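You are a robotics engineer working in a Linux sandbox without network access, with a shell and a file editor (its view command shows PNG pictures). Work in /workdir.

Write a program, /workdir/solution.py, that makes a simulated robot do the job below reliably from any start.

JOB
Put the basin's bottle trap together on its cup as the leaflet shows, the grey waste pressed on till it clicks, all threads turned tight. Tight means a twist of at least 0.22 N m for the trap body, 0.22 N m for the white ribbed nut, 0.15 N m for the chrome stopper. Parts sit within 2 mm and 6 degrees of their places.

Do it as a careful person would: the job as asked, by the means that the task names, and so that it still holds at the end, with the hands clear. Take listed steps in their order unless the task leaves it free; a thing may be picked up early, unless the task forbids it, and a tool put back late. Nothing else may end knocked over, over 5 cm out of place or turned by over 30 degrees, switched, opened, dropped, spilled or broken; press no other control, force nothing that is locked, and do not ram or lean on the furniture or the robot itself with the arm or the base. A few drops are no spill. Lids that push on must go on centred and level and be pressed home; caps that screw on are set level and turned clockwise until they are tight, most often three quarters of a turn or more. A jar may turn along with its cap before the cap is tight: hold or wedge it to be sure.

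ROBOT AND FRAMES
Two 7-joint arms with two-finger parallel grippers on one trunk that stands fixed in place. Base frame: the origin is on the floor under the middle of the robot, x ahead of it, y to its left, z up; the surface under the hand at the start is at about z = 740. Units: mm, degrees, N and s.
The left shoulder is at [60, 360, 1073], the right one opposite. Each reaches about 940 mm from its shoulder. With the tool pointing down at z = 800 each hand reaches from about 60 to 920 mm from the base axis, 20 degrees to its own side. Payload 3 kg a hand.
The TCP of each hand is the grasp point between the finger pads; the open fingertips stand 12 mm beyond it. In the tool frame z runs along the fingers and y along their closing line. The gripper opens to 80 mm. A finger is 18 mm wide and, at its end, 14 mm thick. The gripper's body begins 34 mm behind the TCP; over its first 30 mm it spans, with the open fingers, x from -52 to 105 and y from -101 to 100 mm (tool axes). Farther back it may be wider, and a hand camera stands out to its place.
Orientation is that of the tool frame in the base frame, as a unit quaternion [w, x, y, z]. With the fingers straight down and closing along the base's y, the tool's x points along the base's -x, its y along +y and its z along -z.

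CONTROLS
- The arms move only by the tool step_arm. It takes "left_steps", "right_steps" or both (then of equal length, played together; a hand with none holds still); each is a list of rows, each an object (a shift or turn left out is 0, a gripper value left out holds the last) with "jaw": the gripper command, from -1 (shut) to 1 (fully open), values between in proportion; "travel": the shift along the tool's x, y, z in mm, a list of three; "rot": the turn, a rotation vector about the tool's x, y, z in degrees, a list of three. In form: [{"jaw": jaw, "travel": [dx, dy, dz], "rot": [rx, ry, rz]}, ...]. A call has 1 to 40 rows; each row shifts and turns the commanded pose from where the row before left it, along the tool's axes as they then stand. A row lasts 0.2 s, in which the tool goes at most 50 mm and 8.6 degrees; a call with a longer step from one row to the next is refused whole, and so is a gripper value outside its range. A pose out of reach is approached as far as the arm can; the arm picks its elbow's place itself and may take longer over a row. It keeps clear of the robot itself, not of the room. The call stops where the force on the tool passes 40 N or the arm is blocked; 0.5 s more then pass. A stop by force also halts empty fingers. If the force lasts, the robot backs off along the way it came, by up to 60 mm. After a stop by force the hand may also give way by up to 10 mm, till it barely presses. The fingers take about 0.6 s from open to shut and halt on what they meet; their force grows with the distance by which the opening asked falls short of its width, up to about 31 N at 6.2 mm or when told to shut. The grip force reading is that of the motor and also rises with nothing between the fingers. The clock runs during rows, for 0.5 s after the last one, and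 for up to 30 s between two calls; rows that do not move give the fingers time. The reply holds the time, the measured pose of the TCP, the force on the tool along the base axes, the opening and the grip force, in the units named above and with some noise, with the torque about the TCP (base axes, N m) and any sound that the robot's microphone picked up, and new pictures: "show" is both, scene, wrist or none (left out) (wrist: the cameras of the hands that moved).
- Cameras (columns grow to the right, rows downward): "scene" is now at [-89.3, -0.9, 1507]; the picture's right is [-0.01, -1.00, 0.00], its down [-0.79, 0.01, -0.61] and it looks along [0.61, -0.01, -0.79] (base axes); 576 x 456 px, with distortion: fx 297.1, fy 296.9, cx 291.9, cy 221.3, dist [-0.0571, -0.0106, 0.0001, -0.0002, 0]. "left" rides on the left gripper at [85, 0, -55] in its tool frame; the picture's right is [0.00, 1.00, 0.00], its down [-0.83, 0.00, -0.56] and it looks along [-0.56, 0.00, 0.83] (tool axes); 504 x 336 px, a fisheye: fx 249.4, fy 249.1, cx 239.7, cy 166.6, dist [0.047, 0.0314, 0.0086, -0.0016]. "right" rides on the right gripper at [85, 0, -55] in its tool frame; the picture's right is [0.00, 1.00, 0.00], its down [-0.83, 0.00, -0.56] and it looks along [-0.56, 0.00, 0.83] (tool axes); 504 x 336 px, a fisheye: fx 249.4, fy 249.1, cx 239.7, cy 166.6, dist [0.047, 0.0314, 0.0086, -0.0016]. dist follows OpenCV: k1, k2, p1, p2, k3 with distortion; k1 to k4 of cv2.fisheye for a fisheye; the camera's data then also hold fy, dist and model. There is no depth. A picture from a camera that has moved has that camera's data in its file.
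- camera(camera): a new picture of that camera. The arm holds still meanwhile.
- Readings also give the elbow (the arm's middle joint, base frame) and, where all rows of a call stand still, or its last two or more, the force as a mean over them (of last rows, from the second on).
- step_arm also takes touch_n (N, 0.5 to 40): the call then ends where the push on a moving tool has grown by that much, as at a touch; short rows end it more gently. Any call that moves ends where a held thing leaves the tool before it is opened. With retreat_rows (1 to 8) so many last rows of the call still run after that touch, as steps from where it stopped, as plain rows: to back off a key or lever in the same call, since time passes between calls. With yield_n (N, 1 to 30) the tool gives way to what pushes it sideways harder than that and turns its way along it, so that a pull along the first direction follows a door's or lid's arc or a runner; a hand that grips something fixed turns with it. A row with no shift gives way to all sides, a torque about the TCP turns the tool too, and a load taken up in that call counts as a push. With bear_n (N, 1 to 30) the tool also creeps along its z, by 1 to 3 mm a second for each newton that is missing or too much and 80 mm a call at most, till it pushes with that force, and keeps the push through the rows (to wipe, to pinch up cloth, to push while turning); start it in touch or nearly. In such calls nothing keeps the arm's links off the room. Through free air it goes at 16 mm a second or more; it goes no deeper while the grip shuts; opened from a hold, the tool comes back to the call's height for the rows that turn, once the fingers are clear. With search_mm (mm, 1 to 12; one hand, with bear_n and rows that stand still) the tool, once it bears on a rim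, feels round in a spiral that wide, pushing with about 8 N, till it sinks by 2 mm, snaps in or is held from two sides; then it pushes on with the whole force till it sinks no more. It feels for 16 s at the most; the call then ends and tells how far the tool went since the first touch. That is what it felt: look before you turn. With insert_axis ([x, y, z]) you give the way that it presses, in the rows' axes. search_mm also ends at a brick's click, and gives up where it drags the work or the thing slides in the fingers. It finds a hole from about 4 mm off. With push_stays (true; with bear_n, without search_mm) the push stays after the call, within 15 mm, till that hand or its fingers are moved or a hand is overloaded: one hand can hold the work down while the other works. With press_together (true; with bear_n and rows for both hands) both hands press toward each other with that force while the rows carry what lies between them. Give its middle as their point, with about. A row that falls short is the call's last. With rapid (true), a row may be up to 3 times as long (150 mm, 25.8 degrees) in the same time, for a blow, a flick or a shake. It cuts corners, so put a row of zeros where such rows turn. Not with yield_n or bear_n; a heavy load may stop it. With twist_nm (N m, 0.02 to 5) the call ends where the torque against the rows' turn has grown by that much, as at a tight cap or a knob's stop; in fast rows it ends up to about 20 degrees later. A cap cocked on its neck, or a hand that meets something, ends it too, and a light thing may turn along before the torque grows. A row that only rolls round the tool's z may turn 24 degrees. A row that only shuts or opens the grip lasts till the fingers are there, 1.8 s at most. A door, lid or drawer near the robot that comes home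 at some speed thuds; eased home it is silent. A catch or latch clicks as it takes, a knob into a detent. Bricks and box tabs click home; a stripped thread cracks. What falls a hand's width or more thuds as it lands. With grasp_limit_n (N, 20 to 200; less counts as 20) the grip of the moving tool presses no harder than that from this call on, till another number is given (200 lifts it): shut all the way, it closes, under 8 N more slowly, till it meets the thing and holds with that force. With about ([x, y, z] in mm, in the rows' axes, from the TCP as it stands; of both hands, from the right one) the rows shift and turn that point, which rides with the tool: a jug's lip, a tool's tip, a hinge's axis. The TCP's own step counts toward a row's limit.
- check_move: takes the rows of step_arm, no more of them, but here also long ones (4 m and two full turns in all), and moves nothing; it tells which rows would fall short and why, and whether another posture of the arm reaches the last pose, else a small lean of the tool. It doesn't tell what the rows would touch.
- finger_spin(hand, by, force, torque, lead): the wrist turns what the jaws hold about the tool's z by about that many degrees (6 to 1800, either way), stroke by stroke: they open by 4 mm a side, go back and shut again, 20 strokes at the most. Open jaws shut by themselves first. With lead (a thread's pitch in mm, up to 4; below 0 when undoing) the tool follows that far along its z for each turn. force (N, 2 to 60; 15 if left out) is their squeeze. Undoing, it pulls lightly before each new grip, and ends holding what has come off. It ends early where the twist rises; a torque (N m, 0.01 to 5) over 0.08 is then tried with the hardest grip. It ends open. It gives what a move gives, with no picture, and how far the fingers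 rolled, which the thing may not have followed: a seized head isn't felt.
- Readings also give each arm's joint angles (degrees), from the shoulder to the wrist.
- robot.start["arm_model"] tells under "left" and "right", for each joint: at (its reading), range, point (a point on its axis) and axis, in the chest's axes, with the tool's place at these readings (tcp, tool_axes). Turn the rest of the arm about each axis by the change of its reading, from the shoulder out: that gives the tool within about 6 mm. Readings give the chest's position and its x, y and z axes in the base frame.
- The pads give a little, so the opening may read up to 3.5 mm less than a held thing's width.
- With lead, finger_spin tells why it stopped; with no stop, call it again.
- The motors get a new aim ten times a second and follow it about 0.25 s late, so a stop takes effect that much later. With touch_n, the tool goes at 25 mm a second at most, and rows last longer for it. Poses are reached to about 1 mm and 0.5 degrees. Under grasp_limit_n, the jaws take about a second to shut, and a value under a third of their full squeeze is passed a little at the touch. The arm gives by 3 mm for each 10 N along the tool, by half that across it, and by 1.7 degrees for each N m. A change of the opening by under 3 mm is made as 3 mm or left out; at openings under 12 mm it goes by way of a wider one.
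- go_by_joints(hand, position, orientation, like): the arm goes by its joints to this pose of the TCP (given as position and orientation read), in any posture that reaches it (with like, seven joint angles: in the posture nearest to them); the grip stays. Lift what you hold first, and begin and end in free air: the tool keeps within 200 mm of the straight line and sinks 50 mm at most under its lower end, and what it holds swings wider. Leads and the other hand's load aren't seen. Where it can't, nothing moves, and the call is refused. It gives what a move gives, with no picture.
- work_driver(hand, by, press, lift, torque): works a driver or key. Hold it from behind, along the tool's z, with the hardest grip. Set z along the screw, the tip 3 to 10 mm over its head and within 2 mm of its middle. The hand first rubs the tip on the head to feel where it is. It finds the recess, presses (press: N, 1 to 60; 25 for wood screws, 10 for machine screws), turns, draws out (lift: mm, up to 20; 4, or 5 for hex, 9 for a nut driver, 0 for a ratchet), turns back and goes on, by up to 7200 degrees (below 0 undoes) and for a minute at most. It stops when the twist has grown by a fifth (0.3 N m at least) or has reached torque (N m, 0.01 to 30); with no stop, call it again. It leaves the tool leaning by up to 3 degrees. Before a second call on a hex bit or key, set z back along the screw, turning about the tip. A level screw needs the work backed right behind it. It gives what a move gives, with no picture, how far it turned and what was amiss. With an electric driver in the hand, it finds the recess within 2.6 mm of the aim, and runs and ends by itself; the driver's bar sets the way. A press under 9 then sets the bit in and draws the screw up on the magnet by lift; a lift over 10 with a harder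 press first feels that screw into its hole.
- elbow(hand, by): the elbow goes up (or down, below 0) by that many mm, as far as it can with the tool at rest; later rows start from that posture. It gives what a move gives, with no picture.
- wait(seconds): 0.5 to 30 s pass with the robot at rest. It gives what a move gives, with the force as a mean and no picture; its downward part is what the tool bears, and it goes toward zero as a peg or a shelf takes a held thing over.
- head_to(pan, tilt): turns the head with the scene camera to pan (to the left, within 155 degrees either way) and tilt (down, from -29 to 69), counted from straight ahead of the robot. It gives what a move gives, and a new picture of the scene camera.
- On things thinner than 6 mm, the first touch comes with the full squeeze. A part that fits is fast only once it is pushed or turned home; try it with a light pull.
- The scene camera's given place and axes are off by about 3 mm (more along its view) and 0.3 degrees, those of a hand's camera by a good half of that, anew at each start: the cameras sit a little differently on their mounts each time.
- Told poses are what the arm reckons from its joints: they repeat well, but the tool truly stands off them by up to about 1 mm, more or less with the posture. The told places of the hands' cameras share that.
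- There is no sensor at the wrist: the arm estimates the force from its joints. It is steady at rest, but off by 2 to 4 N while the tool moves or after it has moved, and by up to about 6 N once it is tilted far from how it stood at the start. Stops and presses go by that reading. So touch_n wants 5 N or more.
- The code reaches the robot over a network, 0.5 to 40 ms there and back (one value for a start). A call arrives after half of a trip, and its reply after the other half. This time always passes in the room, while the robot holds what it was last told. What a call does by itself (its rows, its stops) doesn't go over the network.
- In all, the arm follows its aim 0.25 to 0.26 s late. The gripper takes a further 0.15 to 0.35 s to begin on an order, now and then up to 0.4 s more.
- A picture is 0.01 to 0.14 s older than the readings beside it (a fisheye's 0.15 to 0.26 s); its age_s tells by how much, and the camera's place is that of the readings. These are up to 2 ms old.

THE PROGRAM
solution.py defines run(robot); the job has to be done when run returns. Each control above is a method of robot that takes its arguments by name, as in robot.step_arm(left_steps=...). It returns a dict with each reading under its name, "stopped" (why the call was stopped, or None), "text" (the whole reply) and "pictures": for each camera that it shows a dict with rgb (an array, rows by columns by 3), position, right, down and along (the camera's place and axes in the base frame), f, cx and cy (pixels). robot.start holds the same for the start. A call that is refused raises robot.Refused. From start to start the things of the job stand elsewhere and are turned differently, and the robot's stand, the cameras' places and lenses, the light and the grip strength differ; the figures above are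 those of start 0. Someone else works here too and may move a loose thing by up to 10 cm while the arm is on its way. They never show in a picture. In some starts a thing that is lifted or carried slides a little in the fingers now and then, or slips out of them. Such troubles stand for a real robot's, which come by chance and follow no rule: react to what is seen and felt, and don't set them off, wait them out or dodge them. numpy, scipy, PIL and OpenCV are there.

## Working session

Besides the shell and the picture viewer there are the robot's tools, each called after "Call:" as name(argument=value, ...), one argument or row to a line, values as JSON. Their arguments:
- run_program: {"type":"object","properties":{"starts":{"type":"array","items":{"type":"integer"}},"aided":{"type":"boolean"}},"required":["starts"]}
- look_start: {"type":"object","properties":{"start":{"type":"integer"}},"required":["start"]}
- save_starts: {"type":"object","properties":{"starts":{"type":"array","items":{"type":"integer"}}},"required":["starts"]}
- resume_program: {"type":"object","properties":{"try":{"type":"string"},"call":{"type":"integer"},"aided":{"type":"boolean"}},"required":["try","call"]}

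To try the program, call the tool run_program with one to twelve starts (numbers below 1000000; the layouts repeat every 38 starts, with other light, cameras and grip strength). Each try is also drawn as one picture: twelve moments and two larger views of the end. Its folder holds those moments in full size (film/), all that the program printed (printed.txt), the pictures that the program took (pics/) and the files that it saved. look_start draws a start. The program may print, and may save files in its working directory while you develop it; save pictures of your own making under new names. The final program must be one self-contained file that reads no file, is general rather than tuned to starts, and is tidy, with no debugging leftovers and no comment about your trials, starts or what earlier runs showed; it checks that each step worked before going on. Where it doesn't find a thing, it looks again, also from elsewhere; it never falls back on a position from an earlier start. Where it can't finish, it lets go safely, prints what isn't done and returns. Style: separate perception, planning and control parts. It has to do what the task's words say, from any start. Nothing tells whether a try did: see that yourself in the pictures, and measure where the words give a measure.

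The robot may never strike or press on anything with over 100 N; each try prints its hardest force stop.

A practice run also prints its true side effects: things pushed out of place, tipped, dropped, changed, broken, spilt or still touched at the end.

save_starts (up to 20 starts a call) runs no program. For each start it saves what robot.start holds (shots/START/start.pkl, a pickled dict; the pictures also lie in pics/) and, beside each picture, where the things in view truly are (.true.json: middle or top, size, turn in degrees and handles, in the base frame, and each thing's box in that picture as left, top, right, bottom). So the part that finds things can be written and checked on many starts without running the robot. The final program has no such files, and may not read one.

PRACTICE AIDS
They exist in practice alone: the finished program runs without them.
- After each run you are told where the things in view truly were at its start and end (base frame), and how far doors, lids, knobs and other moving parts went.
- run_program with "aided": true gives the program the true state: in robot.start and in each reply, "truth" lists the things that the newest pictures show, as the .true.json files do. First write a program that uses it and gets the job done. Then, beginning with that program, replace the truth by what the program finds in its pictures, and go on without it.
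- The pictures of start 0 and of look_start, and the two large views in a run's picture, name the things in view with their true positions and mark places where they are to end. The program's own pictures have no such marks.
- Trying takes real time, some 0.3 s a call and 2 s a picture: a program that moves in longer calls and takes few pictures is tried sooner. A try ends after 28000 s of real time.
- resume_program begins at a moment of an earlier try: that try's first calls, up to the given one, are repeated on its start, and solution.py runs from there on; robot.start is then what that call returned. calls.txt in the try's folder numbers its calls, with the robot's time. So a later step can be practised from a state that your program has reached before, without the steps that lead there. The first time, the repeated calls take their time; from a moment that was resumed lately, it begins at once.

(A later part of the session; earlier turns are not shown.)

```bash
cd /workdir && cat src/b_perception.py; cat dev/dbg.py dev/build.sh dev/resume.sh dev/off.py dev/t_inspect.py
```

```text
# ======================================================================
# Perception
# ======================================================================

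CAMERA_MOUNT = shift(85, 0, -55) @ turn(Y, -34.25) @ turn(Z, 90)


class View:
    """A picture, and the camera that took it."""

    def __init__(self, picture, tool=None, mount=None, gap=None):
        self.rgb = picture['rgb']
        self.size = np.array(self.rgb.shape[1::-1])
        self.focal = np.array([picture['f'], picture['fy']])
        self.centre = np.array([picture['cx'], picture['cy']]) - 0.5
        self.lens = np.array(picture['dist'])
        self.fisheye = picture['model'] == 'fisheye'
        self.camera = shift(*picture['position'])
        self.camera[:3, :3] = Rotation.from_matrix(
            np.array([picture['right'], picture['down'], picture['along']]).T).as_matrix()
        self.fingers = np.zeros((0, 4))
        if tool is not None:
            self.tool = moved(self.camera @ inverse(shift(*-mount[:3, 3]) @ mount), tool[:3, 3] - self.camera[:3, 3])
            self.camera = self.tool @ mount
            self.fingers = finger_balls(gap)
        self.eye = self.camera[:3, 3]
        self.smooth = cv2.GaussianBlur(self.rgb.astype(np.float32), (0, 0), 0.7)
        self.tone = np.log(self.smooth + 4)

    def project(self, points):
        local = (points - self.camera[:3, 3]) @ self.camera[:3, :3]
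        aside = np.hypot(local[..., 0], local[..., 1]) + 1e-9
        angle = np.arctan2(aside, local[..., 2])
        if self.fisheye:
            radius = angle * np.polyval([*self.lens[3::-1], 1], np.minimum(angle, 1.3) ** 2)
        else:
            slope = np.tan(np.minimum(angle, 1.0))
            radius = slope * np.polyval([*self.lens[1::-1], 1], slope ** 2)
        return local[..., :2] * (radius / aside)[..., None] * self.focal + self.centre

    def shows(self, pixels):
        return ((pixels > 1) & (pixels < self.size - 2)).all(-1)

    def fingers_hide(self, points):
        if not len(self.fingers):
            return np.zeros(len(points), bool)
        sight, middles = points - self.eye, carry(self.tool, self.fingers[:, :3]) - self.eye
        length = norm(sight)[:, None]
        along = sight @ middles.T / length
        nearest = np.minimum(along, length)
        return ((middles ** 2).sum(1) - nearest * (2 * along - nearest) < (self.fingers[:, 3] + 2.2) ** 2).any(1)


def sample(image, pixels):
    """The image's values at fractional pixel places (an array of at least two axes, then u and v)."""
    flat = pixels.reshape(-1, pixels.shape[-2], 2).astype(np.float32)
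    values = cv2.remap(image, flat, None, cv2.INTER_LINEAR, borderMode=cv2.BORDER_REPLICATE)
    return values.reshape(pixels.shape[:-1] + image.shape[2:])


def plan_grid(frame, half, cell):
    """Points of a level grid round the frame's origin; rows run along its x."""
    rows, columns = (np.arange(-reach, reach + cell / 2, cell) for reach in half)
    local = np.stack(np.broadcast_arrays(rows[:, None], columns, 0.0), -1)
    return carry(frame, local)


def surfaces(views, points):
    """The share of the views in which each point looks like wood, dark board or paper."""
    votes = np.zeros((4,) + points.shape[:-1], np.float32)
    for view in views:
        pixels = view.project(points)
        tone = sample(view.tone, pixels)
        shown = view.shows(pixels)
        warmth = tone[..., 0] - tone[..., 2]
        wood = shown & (warmth > 0.45)
        if wood.any():
            wood = shown & (warmth > np.median(warmth[wood]) - 0.25)
            pale = tone.mean(-1) > np.median(tone[wood].mean(-1)) + 0.3
            votes += [wood, shown & ~wood & ~pale, shown & ~wood & pale, shown]
    return votes[:3] / np.maximum(votes[3], 1)


def best_placing(views, frame, half, cell, turns, pattern):
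    """Where near the frame a pattern fits the surfaces best.

    The pattern holds a weight for wood, board and paper in each of its cells.
    """
    best = (-np.inf, None)
    for degrees in turns:
        turned = frame @ turn(Z, degrees)
        points = plan_grid(turned, np.add(half, (np.array(pattern.shape[1:]) - 1) / 2 * cell), cell)
        score = sum(cv2.matchTemplate(seen, weights, cv2.TM_CCORR)
                    for seen, weights in zip(surfaces(views, points), pattern.astype(np.float32)))
        place = np.array(np.unravel_index(score.argmax(), score.shape)) * cell - half
        best = max(best, (score.max(), turned @ shift(*place)), key=lambda found: found[0])
    return best[1]


def find_board(views, guess=None):
    """The pose of the parts board's top: anywhere ahead, or else close to a guess."""
    cell = 5.0 if guess is None else 2.0
    past = (abs(plan_grid(np.eye(4), BOARD_HALF + 30, cell)[..., :2]) - BOARD_HALF).max(-1)
    inside = np.clip(-past / cell, -1, 1) * np.where(past > -30, 1, 0.2)
    pattern = np.stack([-inside, np.maximum(inside, -0.3), 0 * inside])
    if guess is None:
        return best_placing(views, shift(620, 0, BOARD_Z), (250, 400), cell, np.arange(-30, 31, 1.5), pattern)
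    return best_placing(views, guess, (16, 16), cell, np.arange(-2, 2.1, 0.25), pattern)


def find_leaflet(views, board):
    """The pose of the leaflet's stand, from the edge on which its sheet meets the table."""
    back, side, _ = np.moveaxis(plan_grid(np.eye(4), (40, LEAFLET_HALF + 40), 5.0), -1, 0)
    sheet = np.where((back > 0) & (abs(side) < LEAFLET_HALF + 2), 1.0, -1.0)
    pattern = np.stack([-sheet, np.maximum(sheet, 0) / 2, sheet])
    behind = board @ shift(BOARD_HALF[0] + 140, 0, TABLE_Z - BOARD_Z)
    return best_placing(views, behind, (150, 250), 5.0, np.arange(-40, 41, 2), pattern)


def find_wall(views, board):
    """How far to the right of the board's middle the table ends; a wall may stand there."""
    points = plan_grid(board @ shift(z=TABLE_Z - BOARD_Z), (BOARD_HALF[0] + 100, 900), 5.0)
    wood = cv2.morphologyEx(surfaces(views, points)[0], cv2.MORPH_OPEN, np.ones((3, 9)))
    ends = [900 - 5.0 * np.argmax(row > 0.5) for row in wood if (row[:100] > 0.5).any()]
    return float(np.median(ends)) - 20 if ends else BOARD_HALF[1] + 150


class Pads:
    """The outline of the open fingers' dark pads, in the tool frame."""

    SIDES = np.array([[(8.65, 43.3, 9.25), (8.65, 47, 9.3)], [(9.05, 49.2, 6.2), (9.25, 49.2, -3.6)],
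                      [(5.9, 47.55, -6.75), (-3.8, 47.85, -6.45)], [(-7.2, 47.3, -6.7), (-7.2, 42.6, -6.6)]])
    middle = np.zeros(3)

    def outline(self, _):
        starts, ends = np.vstack([self.SIDES, self.SIDES[:, ::-1] * [1, -1, 1]]).swapaxes(0, 1)
        return np.linspace(starts, ends, 8, axis=1).reshape(-1, 3), np.repeat((ends - starts) / 4, 8, 0)


class Trace:
    """The edges of a shape as they should lie in a view."""

    def __init__(self, shape, pose, view, blockers=()):
        points, ways = shape.outline((view.eye - pose[:3, 3]) @ pose[:3, :3])
        points, ways = carry(pose, points), ways @ pose[:3, :3].T
        pixels = view.project(points)
        along = (view.project(points + ways / 20) - pixels) * 20
        self.whole_length = norm(along).sum()
        keep = view.shows(pixels) & ~view.fingers_hide(points)
        for thing in blockers:
            keep &= ~thing.hides(points, view.eye, skin=-1.0)
        self.view, self.points, self.pixels = view, points[keep], pixels[keep]
        self.lengths = norm(along[keep])
        self.normals = along[keep] @ [[0, 1], [-1, 0]] / (self.lengths[:, None] + 1e-9)

    def edges_across(self, reach):
        """Offsets along the normals (px), and how clear an edge each point has at each of them."""
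        offsets = np.arange(-reach - 1, reach + 1.1, 0.5)
        across = self.pixels[:, None] + offsets[:, None] * self.normals[:, None]
        aside = self.normals[:, None] @ [[0, 1], [-1, 0]]
        profile = sum(sample(self.view.smooth, across + step * aside) for step in (-1, 0, 1)) / 3
        slope = norm(profile[:, 2:] - profile[:, :-2])
        before, here, after = slope[:, :-2], slope[:, 1:-1], slope[:, 2:]
        contrast = here / (profile[:, 2:-2].mean(-1) + 25)
        return (offsets[2:-2] + (before - after) / np.minimum(before - 2 * here + after, -1e-6) / 4,
                np.where((here >= before) & (here > after), clearness(contrast), 0))

    def nearest_edges(self, reach):
        """For each point: how far along its normal the likeliest edge lies (px), and how clear it is."""
        offsets, clear = self.edges_across(reach)
        best = np.arange(len(clear)), (clear * np.exp(-np.linspace(-1, 1, clear.shape[1]) ** 2)).argmax(1)
        return offsets[best] * (clear[best] > 0), clear[best]

    def slopes(self, middle, axes):
        """How far each point goes along its normal (px) for a mm along and a degree about each axis."""
        motions = np.concatenate([np.broadcast_to(axes.T[:, None], (3,) + self.points.shape),
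                                  np.radians(np.cross(axes.T[:, None], self.points - middle))])
        return ((self.view.project(self.points + motions / 10) - self.pixels) * self.normals).sum(-1) * 10


def clearness(contrast):
    """0 to 1: how surely a change of colour (per px, as a share of the brightness) is an edge."""
    return contrast ** 2 / (contrast ** 2 + 0.07 ** 2)


def traces(shape, pose, views, blockers):
    return [trace for trace in (Trace(shape, pose, view, blockers) for view in views) if len(trace.points) > 5]


def nudged(shape, pose, step, axes):
    return moved(spun(pose, axes @ step[3:], 1, Thing(shape, pose).middle), axes @ step[:3])


def leap(shape, pose, views, slack, blockers=(), axes=np.eye(3), reach=10):
    """Of many poses within the slack, about the one whose outline lies on the most edges."""
    shown = traces(shape, pose, views, blockers)
    if not shown:
        return pose
    slopes = np.hstack([trace.slopes(Thing(shape, pose).middle, axes) for trace in shown]).astype(np.float32)
    clear = np.vstack([trace.edges_across(reach)[1] * trace.lengths[:, None] for trace in shown]).astype(np.float32)
    chance = np.random.default_rng(0)
    leaders = np.zeros((1, 6))
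    for spread, blur in ((0.8, 3.0), (0.35, 2.3), (0.15, 1.8)):
        tries = np.vstack([leaders, chance.choice(leaders, 800) + chance.normal(0, spread, (800, 6)) * slack])
        columns = (tries.astype(np.float32) @ slopes + reach) * 2
        rows = np.broadcast_to(np.arange(len(clear), dtype=np.float32), columns.shape)
        score = cv2.remap(cv2.GaussianBlur(clear, (0, 1), blur), columns, rows, cv2.INTER_LINEAR).sum(1)
        score *= 1 - 0.03 * ((tries / np.maximum(slack, 1e-3)) ** 2).sum(1)
        leaders = tries[np.argsort(-score)[:12]]
    return nudged(shape, pose, leaders[0], axes)


def refine(shape, pose, views, slack, blockers=(), axes=np.eye(3), reaches=(2.5, 2, 1.5, 1.5)):
    """Fits the pose to the nearest edges in the views.

    `slack` tells how far the first pose may be off: mm along and degrees about each of the `axes`.
    """
    change = np.zeros(6)
    stiffness = np.diag(1 / np.maximum(slack, 1e-3) ** 2)
    for reach in reaches:
        matrix, vector = stiffness.copy(), -stiffness @ change
        for trace in traces(shape, pose, views, blockers):
            offsets, clear = trace.nearest_edges(reach)
            slopes = trace.slopes(Thing(shape, pose).middle, axes)
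            weights = clear * trace.lengths / 8 / (1 + (2 * offsets / reach) ** 2)
            matrix += slopes * weights @ slopes.T
            vector += slopes * weights @ offsets
        step = np.linalg.solve(matrix, vector)
        change += step
        pose = nudged(shape, pose, step, axes)
    return pose


def fit(shape, pose, views, slack, blockers=(), axes=np.eye(3)):
    """The pose near the given one at which the shape matches the views best."""
    return refine(shape, leap(shape, pose, views, np.array(slack), blockers, axes), views, slack, blockers, axes)


def find_mount(picture):
    """Where a hand's camera truly sits on the tool, from how it sees the open fingers."""
    view = View(picture)
    view.camera = CAMERA_MOUNT
    trace = Trace(Pads(), np.eye(4), view)
    grid = np.stack(np.meshgrid(*[np.arange(-7, 7.1, 0.5)] * 2, np.arange(-4, 4.1, 2)), -1).reshape(-1, 3)
    offsets = grid @ CAMERA_MOUNT[:3, :3].T
    pixels = view.project(trace.points + offsets[:, None])
    darker = sample(view.tone, pixels - 1.5 * trace.normals) - sample(view.tone, pixels + 1.5 * trace.normals)
    rough = shift(*offsets[np.clip(darker.mean(-1), -0.5, 0.5).sum(1).argmax()])
    return inverse(refine(Pads(), rough, [view], (9, 9, 9, 0, 0, 0), reaches=(2, 2, 1.5, 1.5))) @ CAMERA_MOUNT


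# ---- development harness ----
import pickle, sys, time, traceback
np.set_printoptions(suppress=True,linewidth=200)
SHORT={'trap cup':'cup','red seal':'seal','trap body':'body','chrome pipe':'pipe','blue washer':'washer','white ribbed nut':'nut','grey waste':'waste','black gasket':'gasket','chrome strainer':'strainer','chrome stopper':'stopper','trap parts board':'board','trap leaflet':'leaflet'}
DBG=dict(n=0,log=[],views=[],truth={},states={},part=None,fitter=None)
def _chain():
    f=sys._getframe(2); out=[]
    while f and f.f_code.co_name!='run':
        if f.f_code.co_name not in('play','go','work','fit_part','_fit_part','_look','_call','finish_part'): out.append(f.f_code.co_name)
        f=f.f_back
    return '>'.join(out[::-1])
_call0=Rig.call
def _call(self,control,**kw):
    DBG['n']+=1
    r=_call0(self,control,**kw)
    side=kw.get('hand') or ('left' if 'left_steps' in kw else 'right')
    for t in r.get('truth') or []: DBG['truth'][SHORT.get(t['name'],t['name'])]=t
    tr=''
    if r.get('pictures'):
        for n in dict.fromkeys((DBG['part'],'cup')):
            t=DBG['truth'].get(n)
            if t: tr+=f" |{n} {[int(v) for v in t['centre'][:2]]} z{[int(v) for v in t['foot_top_z']]} t{t['tilt']:.0f} y{t['yaw']:.0f}"
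    R=self.readings
    DBG['log'].append(f"{DBG['n']} {R['time']:.0f}s {DBG['part']} {_chain()} {side[0]} {R[side+'_position']} F{R[side+'_ft_force']} Tz{R[side+'_ft_torque'][2]} g{R[side+'_finger_gap']}/{R[side+'_grip_force']:.0f} q{R[side+'_joint angles'][6]:.0f}"
        .replace(', ',' ')+(f" STOP {r['stopped'].split(': ',1)[-1][:40]}" if r.get('stopped') else '')+(f" HEARD {r['heard']}" if r.get('heard') else '')+tr)
    return r
Rig.call=_call
_look0=Hand.look
def _look(self,*a,**k):
    v=_look0(self,*a,**k); pic=dict(self.rig.readings['pictures'][self.side]); pic['rgb']=cv2.imencode('.png',pic['rgb'])[1]
    W=self.rig.world
    DBG['views'].append(dict(n=DBG['n'],part=DBG['part'],tag=_chain(),pic=pic,side=self.side,tool=self.pose,mount=self.mount,gap=self.gap,truth=dict(DBG['truth']),
        things={n:t.pose.copy() for n,t in W.things.items()},load=self.load and self.load.pose.copy(),board=W.board,leaflet=W.leaflet,wall=W.wall))
    return v
Hand.look=_look
_print0=print
def print(*a,**k):
    DBG['log'].append('## '+' '.join(map(str,a)))
    if not str(a[0]).startswith('   '): _print0(DBG['n'],*a,**k)
def note(*a): DBG['log'].append('## '+' '.join(map(str,a)))
def _wrap(name,show):
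    f=globals()[name]
    def g(*a,**k):
        r=f(*a,**k); note(name,show(r,*a)); return r
    globals()[name]=g
_wrap('find_load',lambda r,v,n,l,*_:f"d{(r.pose-l.pose)[:3,3].round(1)} at{r.pose[:3,3].round(1)} lean {lean_of(r.pose):.1f} fit {fitness(r.shape,v.tool@r.pose,[v]):.2f}")
_wrap('find_top',lambda r,v,t,*_:f"{r[0]:.2f} at{r[1][:2,3].round(1)} d{(r[1]-t.pose)[:2,3].round(1)}")
_wrap('find_trap',lambda r,v,t,*_:f"{r[0]:.2f} at{r[1][:2,3].round(1)} d{(r[1]-t.pose)[:2,3].round(1)} yaw {heading_of(r[1][:3,0]):.0f}")
_wrap('study_part',lambda r,*_: r and f"{r[0]:.2f} at{r[1].middle.round(1)} tilt {tilt_of(r[1].pose):.0f}")
_fit_part0=Fitter.fit_part
def _fit_part(self,name,*a,**k):
    DBG['part']=name; DBG['fitter']=self; W=self.world
    DBG['states'][DBG['n']]=dict(part=name,board=W.board,leaflet=W.leaflet,wall=W.wall,rails=[r.pose for r in W.rails],things={n:t.pose.copy() for n,t in W.things.items()},
        done=list(self.done),hands=[(h.mount,h.parked,h.parked_bulk) for h in self.rig.hands],
        start={k:v for k,v in DBG['start'].items() if k in('arm_model','chest position','chest axes')})
    note('BEGIN',name,'cpu %.0f'%time.process_time())
    return _fit_part0(self,name,*a,**k)
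Fitter.fit_part=_fit_part
_run0=run
def run(robot):
    DBG['start']=dict(robot.start)
    try:
        if 'STATE' in globals(): _resume(robot)
        _run0(robot)
    except Exception: _print0(traceback.format_exc()[-900:])
    finally:
        open('log.txt','w').write('\n'.join(DBG['log'])+'\n'); pickle.dump(DBG['views'],open('views.pkl','wb')); pickle.dump(DBG['states'],open('states.pkl','wb'))
        _print0('calls',DBG['n'],'pictures',len(DBG['views']),'cpu %.0f'%time.process_time())
def _resume(robot):
    S=pickle.loads(STATE); DBG['n']=S['n']; DBG['start'].update(S['start']); robot.start.update(S['start'])
    robot.start['pictures']={'left':None,'right':None}; globals()['find_mount']=lambda p:None
    init=Fitter.__init__
    def _init(self,rig):
        init(self,rig); W=self.world
        W.board,W.leaflet,W.wall=S['board'],S['leaflet'],S['wall']; W.rails=[Thing(RAILS,p) for p in S['rails']]
        W.things={n:Thing(SHAPES[n],p) for n,p in S['things'].items()}; self.done=S['done']
        if S['part']!='cup': self.trap.shape=built(S['part'],False)
        for h,(m,p,b) in zip(rig.hands,S['hands']): h.mount,h.parked,h.parked_bulk=m,p,b
    Fitter.__init__=_init; Lookout.read_room=lambda self:None
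    skip=list(S['done']); S['done'].clear(); fp=Fitter.fit_part
    Fitter.fit_part=lambda self,name,*a,**k: None if name in skip else fp(self,name,*a,**k)
#!/bin/sh
cd /workdir; cat src/[a-z]_*.py "$@" > solution.py
#!/bin/sh
# usage: resume.sh runs/NNN_startS CALL [extra.py]   (state = latest BEGIN at or before CALL)
cd /workdir; python - "$1" "$2" > /tmp/state.py <<'P'
import pickle,sys
A=pickle.load(open(sys.argv[1]+'/states.pkl','rb')); n=int(sys.argv[2]); S=A[max(k for k in A if k<=n)]; S['n']=n; print('\nSTATE=',repr(pickle.dumps(S)))
print({k:v['part'] for k,v in A.items()},file=sys.stderr)
P
sh dev/build.sh dev/dbg.py /tmp/state.py $3
import sys,os,time; sys.path.insert(0,'/workdir/dev'); os.chdir('/workdir')
import glob
exec(''.join(open(f).read() for f in sorted(glob.glob('src/[a-z]_*.py'))))
from data import sheet,label,tile
import pics
np.set_printoptions(suppress=True,linewidth=200,precision=2)
def views(r):
    out={}
    for d in pics.load(r):
        v=View(d['pic'],d['tool'],d['mount'],d['gap']); v.d=d; v.n=d['n']; out[v.n]=v
    return out
def stack(upto,incl=True):
    s=SHAPES['cup']; N=list(PARTS)
    for n in N[1:N.index(upto)+incl]: s=s.topped(SHAPES[n],PARTS[n].seat)
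    return s
def world_of(v):
    W=World(); d=v.d; W.board,W.leaflet,W.wall=d['board'],d['leaflet'],d['wall']; W.things={n:Thing(SHAPES[n],p) for n,p in d['things'].items()}
    if d['part'] not in(None,'cup') and 'cup' in W.things: W.things['cup'].shape=stack(d['part'],False)
    return W
def over(v,shape,pose,text='',half=80,scale=3,blockers=(),centre=None):
    return tile(v,Thing(shape,pose).middle if centre is None else centre,Trace(shape,pose,v,blockers).pixels,half,scale,f'{v.n} {text}')
exec(open('dev/off.py').read())
N=list(PARTS)
for r in sys.argv[1:]:
    V=views(r); L=[v for v in V.values() if 'locate_trap' in v.d['tag']]
    for a,b in zip(L[::2],L[1::2]):
        n=b.d['part']; W=world_of(b); t0=time.time()
        s0,P=find_trap([a,b],Thing(built(n,n=='body'),W.things['cup'].pose),14)
        s,p=find_on_trap([a,b],W.board,Thing(built(n,False),P),n); t=b.d['truth'].get(n,{}); dt=time.time()-t0
        nx=N[min(N.index(n)+1,9)]; s2,p2=find_on_trap([a,b],W.board,Thing(built(n),P),nx)
        print(r[4:],b.n,n,f'{s0:.2f} {s:.2f} dz{p[2,3]-PARTS[n].seat:.1f} t{tilt_of(p):.0f} | true dz{np.mean(t.get("foot_top_z",0))-750-SHAPES[n].height/2-PARTS[n].seat:.1f} t{t.get("tilt")} | absent {nx} {s2:.2f} {dt:.1f}s')
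```

```bash
cd /workdir && sed -n 1,228p src/b_search.py
```

```text
DIRECTIONS = 8
LOOSE = np.array([3, 3, 4, 8, 8, 8])     # how far a rough pose may be off
EDGE_TILT = 20            # of a part that stands half on the board
# Brightness, warmth and greenness beside the board's (as logarithms): the lowest and highest usual values.
COLOURS = {'pale': ((0.45, 0.08, 0), (2, 0.2, 0.04)), 'grey': ((-0.2, 0.03, 0), (0.5, 0.08, 0.02)),
           'red': ((-0.6, 0.75, -0.6), (0.2, 1.5, -0.28)), 'blue': ((-0.9, -1.3, -0.08), (0.2, -0.6, 0.05)),
           'black': ((-2, 0, -0.03), (-0.65, 0.15, 0.03))}
PART_COLOURS = {'waste': 'grey', 'seal': 'red', 'washer': 'blue', 'gasket': 'black'}


def edge_maps(image):
    """For each direction: how clear an edge that runs that way is at each pixel."""
    across, down = (cv2.Sobel(image, -1, *order, scale=1 / 8) for order in ((1, 0), (0, 1)))
    add = np.ones((1, 3), np.float32)
    first, second = cv2.transform(down * down - across * across, add), cv2.transform(-2 * across * down, add)
    size = np.hypot(first, second) + 1e-6
    clear = clearness(np.sqrt(size) / (cv2.transform(image, add / 3) + 25))
    maps = [clear * np.maximum((first * np.cos(angle) + second * np.sin(angle)) / size, 0) ** 2
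            for angle in np.radians(steps(DIRECTIONS)).astype(np.float32)]
    return np.array([edges - cv2.blur(edges, (11, 11)) for edges in maps])


def direction_of(ways):
    """The edge map that goes with each way (to the right and down in the picture)."""
    return np.round(np.arctan2(ways[:, 1], ways[:, 0]) / np.pi * DIRECTIONS).astype(int) % DIRECTIONS


def balanced(ways):
    """Weights for stretches of edge, such that long straight runs count for less."""
    lengths, directions = norm(ways), direction_of(ways)
    return lengths / np.sqrt(np.bincount(directions, lengths)[directions] + 1e-6)


def colour_maps(view, board):
    """How like each of the parts' colours each pixel is."""
    pixels = view.project(plan_grid(board, BOARD_HALF - 10, 12))
    shown = view.shows(pixels) & (pixels[..., 1] < 0.7 * view.size[1])
    if shown.sum() < 12:
        return np.full((len(COLOURS),) + view.tone.shape[:2], 0.5, np.float32)
    mix = np.array([[1 / 3, 1 / 3, 1 / 3], [1, 0, -1], [-0.5, 1, -0.5]], np.float32)
    colour = cv2.transform(view.tone - np.median(sample(view.tone, pixels)[shown], 0), mix)
    return np.array([np.exp(-(((colour - np.clip(colour, *usual)) / [0.35, 0.12, 0.12]) ** 2).sum(-1))
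                     for usual in COLOURS.values()], np.float32)


def colour_of(name):
    return list(COLOURS).index(PART_COLOURS.get(name, 'pale'))


def view_worth(view, points, pixels):
    """How well a view shows each point: from above, from near, and clear of the fingers."""
    sight = view.eye - points
    clear = view.shows(pixels) & (pixels[..., 1] < 0.7 * view.size[1])
    return (clear * 250 ** 2 * sight[..., 2] ** 4 / (sight ** 2).sum(-1) ** 3).astype(np.float32)


def rest_poses(name):
    """The ways in which a part may lie, with its middle over the origin and its lowest point at 0."""
    shape, poses = SHAPES[name], []
    for tilt in REST_TILTS[name] + ((EDGE_TILT,) if shape.height < 60 else ()):
        lying = tilt % 180 > 0
        rolls = (-90, 90) if name == 'body' and lying else (0,)
        headings = steps(int(shape.reach * 0.6) if lying or name == 'body' else 1)
        poses += [turn(Z, heading) @ turn(Y, tilt) @ turn(Z, roll) @ shift(*-shape.middle)
                  for heading in headings for roll in rolls]
    return [moved(pose, -carry(pose, shape.hull)[:, 2].min() * Z) for pose in poses]


class Survey:
    """The edges and colours that some views agree on, in a stack of plans over an area of the table."""

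    CELL = np.array([2.0, 2.0, 5.0])
    BORDER = 32

    def __init__(self, views, world, frame, half):
        self.world, self.frame = world, moved(frame, (TABLE_Z - frame[2, 3]) * Z)
        grid = plan_grid(self.frame, np.add(half, self.BORDER * self.CELL[0]), self.CELL[0])
        self.spots = grid[self.BORDER:-self.BORDER, self.BORDER:-self.BORDER]
        self.colours = {view: colour_maps(view, world.board) for view in views}
        self.plans = []
        for level in np.arange(0, 110, self.CELL[2]):
            points, cues, worths = grid + level * Z, 0, 0
            for view, maps in self.colours.items():
                pixels = view.project(points)
                worth = view_worth(view, points, pixels)
                cues += worth * np.array([*edge_maps(sample(view.smooth, pixels)), *(sample(m, pixels) for m in maps)])
                worths += worth
            self.plans.append(cues / np.maximum(worths, 0.02))

    def gather(self, points, cues, weights):
        """For each spot: the weighted mean of the cues at these offsets from it."""
        rows, columns = self.spots.shape[:2]
        total = np.zeros((rows, columns), np.float32)
        cells = np.round(points / self.CELL).astype(int) + [self.BORDER, self.BORDER, 0]
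        for (row, column, level), cue, weight in zip(cells, cues, weights / weights.sum()):
            cv2.scaleAdd(self.plans[level][cue, row:row + rows, column:column + columns], weight, total, total)
        return total

    def match(self, name, pose):
        """For each spot: how well the part, seen from above in this pose, fits there."""
        shape, eye = SHAPES[name], carry(inverse(pose), 300 * Z[None])[0]
        points, ways = shape.outline(eye)
        ways = ways @ pose[1::-1, :3].T
        skin = shape.skin[~shape.hides(shape.skin, eye)]
        edges = self.gather(carry(pose, points), direction_of(ways), balanced(ways))
        colour = self.gather(carry(pose, skin), [DIRECTIONS + colour_of(name)] * len(skin), np.ones(len(skin)))
        return edges * (0.25 + colour)

    def likely_poses(self, name, free, count=16):
        """The best few poses of the part, with no more than two of a kind at one spot."""
        past, found = self.world.past_board(self.spots), []
        floors = {TABLE_Z: past > -15, BOARD_Z: past < 30}
        if name in ON_RAILS:
            floors[RAIL_Z] = past < 0
        for rest in rest_poses(name):
            on_edge = abs(tilt_of(rest) - EDGE_TILT) < 1
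            for floor, allowed in ({TABLE_Z: abs(past) < 25} if on_edge else floors).items():
                pose = moved(rest, (floor - TABLE_Z) * Z)
                score = self.match(name, pose) * (allowed & free)
                for _ in range(5):
                    row, column = np.unravel_index(score.argmax(), score.shape)
                    found.append((score[row, column], self.spots[row, column], pose))
                    cv2.circle(score, (column, row), 12, 0, -1)
        kept = []
        for _, spot, pose in sorted(found, key=lambda entry: -entry[0]):
            rivals = [other for place, other in kept if norm(place - spot) < 30 and abs(tilt_of(pose) - tilt_of(other)) < 1]
            if len(rivals) < 2 and all(norm(pose - other).max() > 0.7 for other in rivals):
                kept.append((spot, pose))
            if len(kept) == count:
                break
        return [moved(self.frame, spot - self.frame[:3, 3]) @ pose for spot, pose in kept]


def fitness(shape, pose, views, blockers=()):
    """0 to 1: the share of the shape's outline that lies on clear edges in the views."""
    found, seen = 0.0, 0.0
    for trace in traces(shape, pose, views, blockers):
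        offsets, clear = trace.nearest_edges(2)
        share = trace.lengths.sum() / trace.whole_length
        found += share * np.average(clear * np.exp(-(offsets / 1.2) ** 2),
                                    weights=balanced(trace.normals * trace.lengths[:, None]))
        seen += share
    return found / max(seen, 0.4)


def colour_match(name, pose, views, colours, blockers=()):
    """0 to 1: how well the views show the part's colour where it should be."""
    matches = [[0.5]]
    for view in views:
        skin = carry(pose, SHAPES[name].skin)
        for thing in (Thing(SHAPES[name], pose), *blockers):
            skin = skin[~thing.hides(skin, view.eye)]
        pixels = view.project(skin)
        if view.shows(pixels).any():
            matches.append(sample(colours[view][colour_of(name)], pixels[None, view.shows(pixels)])[0])
    return np.concatenate(matches).mean()


def settle(name, pose, views, world):
    """Fits a part that rests on the table, the board or its rails: its fitness and its pose."""
    shape = SHAPES[name]
    free = fit(shape, leap(shape, pose, views, LOOSE), views, LOOSE)
    middle, hull = Thing(shape, free).middle, carry(free, shape.hull)
    sunk = (world.floor_at(hull) - hull[:, 2]).max()
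    straddles = np.ptp(world.floor_at(hull)) > 0
    belief = 0.95 if straddles and abs(sunk) < 4 else 0.7
    tilt = min(REST_TILTS[name], key=lambda rest: abs(rest - tilt_of(free)))
    side = np.cross(Z, free[:3, 2])
    resting = spun(free, side / (norm(side) + 1e-12), tilt - tilt_of(free), middle)
    lowest = carry(resting, shape.hull)[:, 2].min()
    floor = world.floor_at(middle)
    if name in ON_RAILS and lowest > (BOARD_Z + RAIL_Z) / 2:
        floor = RAIL_Z
    resting = fit(shape, moved(resting, (floor - lowest) * Z), views, (3, 3, 0, 0, 0, 6))
    return max((belief * fitness(shape, free, views), free), (fitness(shape, resting, views), resting),
               key=lambda fit: fit[0])


def sightings(name, poses, views, world, colours):
    """(score, Thing) for each of the rough poses, once fitted to the views that show it best."""
    found = []
    for pose in poses:
        middle = Thing(SHAPES[name], pose).middle
        worth = {view: view_worth(view, middle, view.project(middle)) for view in views}
        best = [view for view in sorted(views, key=worth.get)[-3:] if worth[view] > 0.02]
        if best:
            score, pose = settle(name, pose, best, world)
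            found.append((score * (0.4 + 0.6 * colour_match(name, pose, best, colours)), Thing(SHAPES[name], pose)))
    return found


def overlap(first, second):
    """Whether two things take up the same ground."""
    plans = [cv2.convexHull(carry(thing.pose, thing.shape.hull)[:, :2].astype(np.float32))
             for thing in (first, second)]
    return cv2.intersectConvexConvex(*plans)[0] > 0.3 * min(map(cv2.contourArea, plans))


def find_parts(views, world, names, frame, half):
    """{name: (score, Thing)}: the set of sightings in an area that explains the views best."""
    survey = Survey(views, world, frame, half)
    free = world.things_distance(survey.spots + 15 * Z, but=names) > 8
    others = [thing for name, thing in world.things.items() if name not in names]
    sets = [(0.0, {})]
    for name in names:
        options = [(score, thing) for score, thing
                   in sightings(name, survey.likely_poses(name, free), views, world, survey.colours)
                   if not any(overlap(thing, other) for other in others)]
        sets += [(total + score * thing.shape.reach, {**found, name: (score, thing)})
                 for total, found in sets for score, thing in options
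                 if not any(norm(thing.middle - other.middle) < 90 and overlap(thing, other) for _, other in found.values())]
        sets = sorted(sets, key=lambda entry: -entry[0])[:60]
    return sets[0][1]


def study_part(views, world, name, near, half=36):
    """(score, Thing) for one part in close views, whichever way it lies; None if it isn't about there."""
    found = find_parts(views, world, [name], moved(world.board, near - world.board[:3, 3]), (half, half))
    if not found:
        return None
    shape, middle = SHAPES[name], found[name][1].middle
    poses = [moved(rest, middle - Thing(shape, rest).middle) for rest in rest_poses(name)]
    poses += [moved(found[name][1].pose, offset) for offset in circle(10, 0, 8)]
    poses = sorted((leap(shape, pose, views, LOOSE) for pose in poses), key=lambda pose: -fitness(shape, pose, views))
    colours = {view: colour_maps(view, world.board) for view in views}
    return max([found[name]] + sightings(name, poses[:4], views, world, colours), key=lambda sighting: sighting[0])
```

```bash
cd /workdir && ls runs | tail -20; cat dev/sm.py dev/lg.py dev/pics.py dev/ed.py dev/x0.py
```

```text
040_start18
040_start9
041_start0
041_start12
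041_start18
041_start19
041_start31
041_start7
042_start0
043_start0
044_start0
044_start12
044_start19
044_start31
045_start0
045_start12
045_start18
045_start19
045_start31
045_start7
import sys,re,glob
pat=sys.argv[1]
for r in sys.argv[2:]:
    d=sorted(glob.glob(f'/workdir/runs/{r}' if '_' in r else f'/workdir/runs/*_start{r}'))[-1]; out=[]; n=0
    for l in open(d+'/log.txt'):
        if not l.startswith('##'): n=l.split()[0]
        elif re.search(pat,l): out.append(f"{n}:"+re.sub(r'\[ ','[',re.sub(r'\s+',' ',l[2:].strip()))[:150])
    print('--',d[14:],' | '.join(out))
import sys,re,glob
for a in sys.argv[1:]:
    r,rs=a.split(':'); d=sorted(glob.glob(f'/workdir/runs/{r}' if '_' in r else f'/workdir/runs/*_start{r}'))[-1]; n=0; print('--',d[14:])
    R=[[int(x) for x in (q.split('-')*2)[:2]] for q in rs.split(',')]
    for l in open(d+'/log.txt'):
        if not l.startswith('##'):
            n=int(l.split()[0]); w=l.split(' ',4); l=f"{w[0]} {'>'.join(w[3].split('>')[-2:])} {w[4]}"
        if any(lo<=n<=hi for lo,hi in R): print(l.rstrip().replace('the force on the tool changed by as much','touch')[:200])
import sys,pickle,cv2,numpy as np,glob; sys.path.insert(0,'/workdir/dev')
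from data import sheet,label
def run_dir(r): return sorted(glob.glob(f'/workdir/runs/{r}' if '_' in r else f'/workdir/runs/*_start{r}'))[-1]
def load(r):
    V=pickle.load(open(run_dir(r)+'/views.pkl','rb'))
    for v in V: v['pic']['rgb']=cv2.imdecode(v['pic']['rgb'],1)
    return V
if __name__=='__main__':
    ims=[]
    for a in sys.argv[1:]:
        r,ns=a.split(':'); V=load(r)
        for n in ns.split(','):
            z=n.endswith('z'); v=min(V,key=lambda v:abs(v['n']-int(n.rstrip('z')))); im=(255*(v['pic']['rgb']/255)**0.7).astype(np.uint8)
            if z: im=cv2.resize(im[150:318,126:378],(504,336),interpolation=cv2.INTER_CUBIC)
            ims.append(label(im,f"{r} {v['n']} {v['part']} {v['tag'][-30:]}"))
    sheet(ims,min(3,len(ims)) if len(ims)!=4 else 2)
def sub(f,a,b,n=1):
    f='/workdir/'+(f if '/' in f else 'src/'+f+'.py'); s=open(f).read(); assert s.count(a)==n,(f,a[:70],s.count(a)); open(f,'w').write(s.replace(a,b))
def between(f,a,b,new):
    f='/workdir/'+(f if '/' in f else 'src/'+f+'.py'); s=open(f).read(); assert s.count(a)==1,(a,s.count(a)); i=s.index(a); j=s.index(b,i+1) if b else len(s); open(f,'w').write(s[:i]+new+s[j:])
def T(n):
    t=DBG['truth'].get(n); return f"{n} {[int(v) for v in t['centre']]} {[int(v) for v in t['foot_top_z']]} t{t['tilt']}" if t else ''
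def show(h,tag,*names):
    v=h.look(); _print0(DBG['n'],tag,h.pose[:3,3].round(1),h.reading('ft_force'),h.gap,*map(T,names)); return v
```

```bash
cd /workdir && python dev/lg.py 12:455-480
```

```text
-- 045_start12
455 swing>move r [421.6 63.4 821.2] F[0.7 0.4 1.5] Tz0.16 g14.4/0 q-10
456 pick>look r [421.5 63.4 821.3] F[0.7 0.5 1.3] Tz0.17 g14.4/0 q-10 |washer [436, 55] z[750, 759] t0 y78 |cup [563, 143] z[750, 802] t0 y133
457 pick>move r [421.1 63.6 801.0] F[0.6 1.8 2.4] Tz0.21 g14.4/0 q-10
458 pick>feel r [421.3 63.6 766.1] F[-1.1 1.6 2.3] Tz0.34 g14.4/0 q-10
459 grip>set_gap r [421.3 63.6 766.2] F[-0.9 1.5 2.1] Tz0.32 g5.1/22 q-10
460 pick>look r [421.2 63.6 821.0] F[-0.8 0.0 1.7] Tz0.07 g5.1/22 q-10 |washer [436, 55] z[805, 814] t0 y79 |cup [563, 143] z[750, 802] t0 y133
## find_load d[-1.1 -0.1 -0. ] at[ -1.1 -17.6  16.4] lean 0.0 fit 0.46
461 swing>move r [421.2 63.1 951.7] F[-0.7 1.2 2.6] Tz0.13 g5.1/22 q-10
462 travel>swing r [564.9 190.0 997.8] F[-1.2 0.4 1.5] Tz0.14 g5.1/22 q-18
463 swing>move r [564.9 189.8 957.5] F[-0.7 1.7 2.9] Tz0.21 g5.1/22 q-18
464 take_aim>look r [564.8 189.9 957.6] F[-0.6 1.5 2.9] Tz0.18 g5.1/22 q-18 |washer [581, 183] z[941, 951] t0 y84 |cup [563, 143] z[750, 802] t0 y133
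## find_load d[-3.  -1.5  2.6] at[ -4.1 -19.2  19. ] lean 3.3 fit 0.63
## find_top 0.51 at[562.5 143.1] d[-0.5  0.4]
465 take_aim>move r [545.9 148.6 957.7] F[-1.4 0.1 1.9] Tz0.1 g5.1/22 q-19
466 align>move r [541.1 151.1 955.4] F[-1.0 0.2 1.2] Tz0.17 g5.1/22 q-20
467 bring_over>align r [544.6 147.7 945.6] F[-1.8 0.3 1.3] Tz0.33 g5.1/22 q-20
468 align>move r [540.8 150.8 955.2] F[-1.8 0.1 1.4] Tz0.27 g5.1/22 q-20
469 bring_over>align r [545.1 147.5 945.4] F[-0.9 1.0 2.3] Tz0.13 g5.1/22 q-20
470 align>move r [540.4 150.4 955.9] F[-0.2 1.4 0.9] Tz0.12 g5.1/22 q-20
471 bring_over>align r [543.8 147.6 945.1] F[-0.3 0.8 2.8] Tz0.24 g5.1/22 q-20
472 align>move r [540.4 151.0 955.4] F[0.9 -0.1 3.0] Tz0.15 g5.1/22 q-20
473 bring_over>align r [544.6 147.3 945.2] F[0.7 0.3 2.8] Tz0.22 g5.1/22 q-20
##    aligned 3 [ 0.2  -0.24] [-0.3 -0.2]
474 press>feel r [544.4 148.4 938.3] F[0.0 -0.1 3.8] Tz0.12 g5.3/23 q-20 STOP touch
##    landed washer -0.5 [0.2 1. ]
475 lower>look r [544.5 147.4 938.8] F[-0.4 -0.2 3.0] Tz0.12 g5.3/22 q-20 |washer [560, 141] z[923, 932] t1 y84 |cup [563, 143] z[750, 802] t0 y133
##    slant [-0.  -0.2 -1.3] [2.  3.1]
476 rise>move r [544.1 147.4 961.2] F[-1.0 0.6 1.8] Tz0.19 g5.3/22 q-20
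## While fitting the blue washer: the blue washer caught on the rim.
477 rise>move r [544.7 147.6 1016.0] F[-0.9 -0.3 -0.5] Tz0.15 g5.3/22 q-20
478 travel>swing r [439.4 50.5 955.7] F[-0.3 0.8 3.2] Tz0.11 g5.3/23 q-71
479 swing>move r [439.3 50.1 825.8] F[0.9 2.3 3.9] Tz0.32 g5.3/22 q-71
480 rise>move r [439.2 49.7 790.7] F[-1.4 1.7 2.5] Tz0.35 g5.3/22 q-71
```

```bash
cd /workdir && python dev/sm.py "While|Trouble|BEGIN" 0 7 12 18 19 31; for s in 0 7 12 18 19 31; do tail -n 3 runs/045_start$s/log.txt | cut -c1-100; done
```

```text
-- 045_start0 21:BEGIN cup cpu 15 | 42:BEGIN seal cpu 19 | 105:BEGIN body cpu 24 | 215:BEGIN pipe cpu 39 | 267:BEGIN washer cpu 43 | 275:While fitting the blue washer: no free way for the left hand. | 276:BEGIN washer cpu 44 | 280:While fitting the blue washer: no free way for the left hand. | 282:BEGIN washer cpu 46 | 286:While fitting the blue washer: no free way for the left hand. | 288:BEGIN washer cpu 47 | 292:While fitting the blue washer: no free way for the left hand. | 292:Trouble the blue washer could not be fitted
-- 045_start7 22:BEGIN cup cpu 17 | 43:BEGIN seal cpu 21 | 125:BEGIN body cpu 27 | 144:While fitting the trap body: the left hand fell 25 mm short. | 146:BEGIN body cpu 33 | 267:BEGIN pipe cpu 41 | 307:BEGIN washer cpu 45 | 356:BEGIN nut cpu 50 | 388:While fitting the white ribbed nut: the right hand fell 259 mm short. | 390:BEGIN nut cpu 52 | 434:While fitting the white ribbed nut: no free way for the right hand. | 436:BEGIN nut cpu 54 | 480:While fitting the white ribbed nut: no free way for the right hand. | 482:BEGIN nut cpu 56 | 532:While fitting the white ribbed nut: no free way for the right hand. | 532:Trouble the white ribbed nut could not be fitted
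-- 045_start12 21:BEGIN cup cpu 18 | 42:BEGIN seal cpu 21 | 171:While fitting the red seal: the red seal does not go home. | 173:BEGIN seal cpu 29 | 265:While fitting the red seal: the red seal is not on the trap. | 267:BEGIN seal cpu 34 | 299:BEGIN body cpu 36 | 411:BEGIN pipe cpu 53 | 447:BEGIN washer cpu 57 | 476:While fitting the blue washer: the blue washer caught on the rim. | 483:BEGIN washer cpu 62 | 526:BEGIN nut cpu 69 | 609:While fitting the white ribbed nut: no free way for the right hand. | 612:BEGIN nut cpu 74 | 647:While fitting the white ribbed nut: no free way for the right hand. | 650:BEGIN nut cpu 77 | 673:While fitting the white ribbed nut: no free way for the right hand. | 676:BEGIN nut cpu 79 | 729:BEGIN waste cpu 84 | 773:BEGIN gasket cpu 89 | 785:While fitting the black gasket: the fingers shut to 32 mm on the black gasket. | 787:BEGIN gasket cpu 90 | 851:While fitting the black gasket: no free way for the left hand. | 853:BEGIN gasket cpu 114 | 863:While fitting the black gasket: no free way for the left hand. | 865:BEGIN gasket cpu 116 | 875:While fitting the black gasket: no free way for the left hand. | 875:Trouble the black gasket could not be fitted
-- 045_start18 21:BEGIN cup cpu 16 | 42:BEGIN seal cpu 20 | 130:BEGIN body cpu 26 | 256:BEGIN pipe cpu 39 | 299:BEGIN washer cpu 43 | 352:BEGIN nut cpu 48 | 382:While fitting the white ribbed nut: the right hand fell 40 mm short. | 384:BEGIN nut cpu 50 | 466:BEGIN waste cpu 55 | 520:BEGIN gasket cpu 60 | 565:BEGIN strainer cpu 63 | 611:BEGIN stopper cpu 67 | 650:While fitting the chrome stopper: the top of the trap cannot be made out. | 653:While fitting the chrome stopper: the left hand was stopped: stopped in row 5 (left hand): the force on the tool passed its limit at 99 N (the reading | 655:BEGIN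 stopper cpu 75 | 667:While fitting the chrome stopper: the trap is not standing where it can be seen. | 668:BEGIN stopper cpu 83 | 680:While fitting the chrome stopper: the trap is not standing where it can be seen. | 680:Trouble the chrome stopper could not be fitted
-- 045_start19 19:BEGIN cup cpu 17 | 40:BEGIN seal cpu 21 | 62:While fitting the red seal: the right hand was stopped: stopped in row 1 (right hand): the held thing left the tool; the commanded pose is now the mea | 64:BEGIN seal cpu 22 | 126:While fitting the red seal: the red seal is nowhere to be seen. | 127:BEGIN seal cpu 52 | 184:While fitting the red seal: the red seal is nowhere to be seen. | 185:BEGIN seal cpu 79 | 197:While fitting the red seal: the left hand was stopped: stopped in row 5 (left hand): the held thing left the tool; the commanded pose is now the measu | 197:Trouble the red seal could not be fitted
-- 045_start31 21:BEGIN cup cpu 18 | 42:BEGIN seal cpu 22 | 94:BEGIN body cpu 25 | 206:BEGIN pipe cpu 39 | 246:BEGIN washer cpu 43 | 271:While fitting the blue washer: the right hand was stopped: stopped in row 4 (right hand): the held thing left the tool; the commanded pose is now the  | 273:BEGIN washer cpu 45 | 277:While fitting the blue washer: neither hand can get a view. | 279:BEGIN washer cpu 46 | 283:While fitting the blue washer: neither hand can get a view. | 285:BEGIN washer cpu 47 | 289:While fitting the blue washer: neither hand can get a view. | 289:Trouble the blue washer could not be fitted
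##    inspect washer 0.07 [-0.3 -2.3  4.8] 35.3
## While fitting the blue washer: no free way for the left hand.
## Trouble the blue washer could not be fitted
532 933s nut screw_down>leave_trap>rise>move r [591.1 -74.1 943.9] F[0.7 -1.6 1.0] Tz-0.11 g76.7/0 q
## While fitting the white ribbed nut: no free way for the right hand.
## Trouble the white ribbed nut could not be fitted
875 1589s gasket fetch>pick>set_gap l [404.3 520.8 838.8] F[2.7 0.4 1.2] Tz-0.38 g68.0/0 q-17
## While fitting the black gasket: no free way for the left hand.
## Trouble the black gasket could not be fitted
## find_trap 0.18 at[812.1  55.3] d[ 6.3 -9.8] yaw 51
## While fitting the chrome stopper: the trap is not standing where it can be seen.
## Trouble the chrome stopper could not be fitted
197 371s seal seat>take_off>rise>move l [555.8 -118.4 823.0] F[0.3 -0.6 -1.1] Tz0.03 g44.5/1 q-8 STO
## While fitting the red seal: the left hand was stopped: stopped in row 5 (left hand): the held thi
## Trouble the red seal could not be fitted
##    inspect washer 0.08 [-0.1 -0.1  2. ] 2.2
## While fitting the blue washer: neither hand can get a view.
## Trouble the blue washer could not be fitted
```

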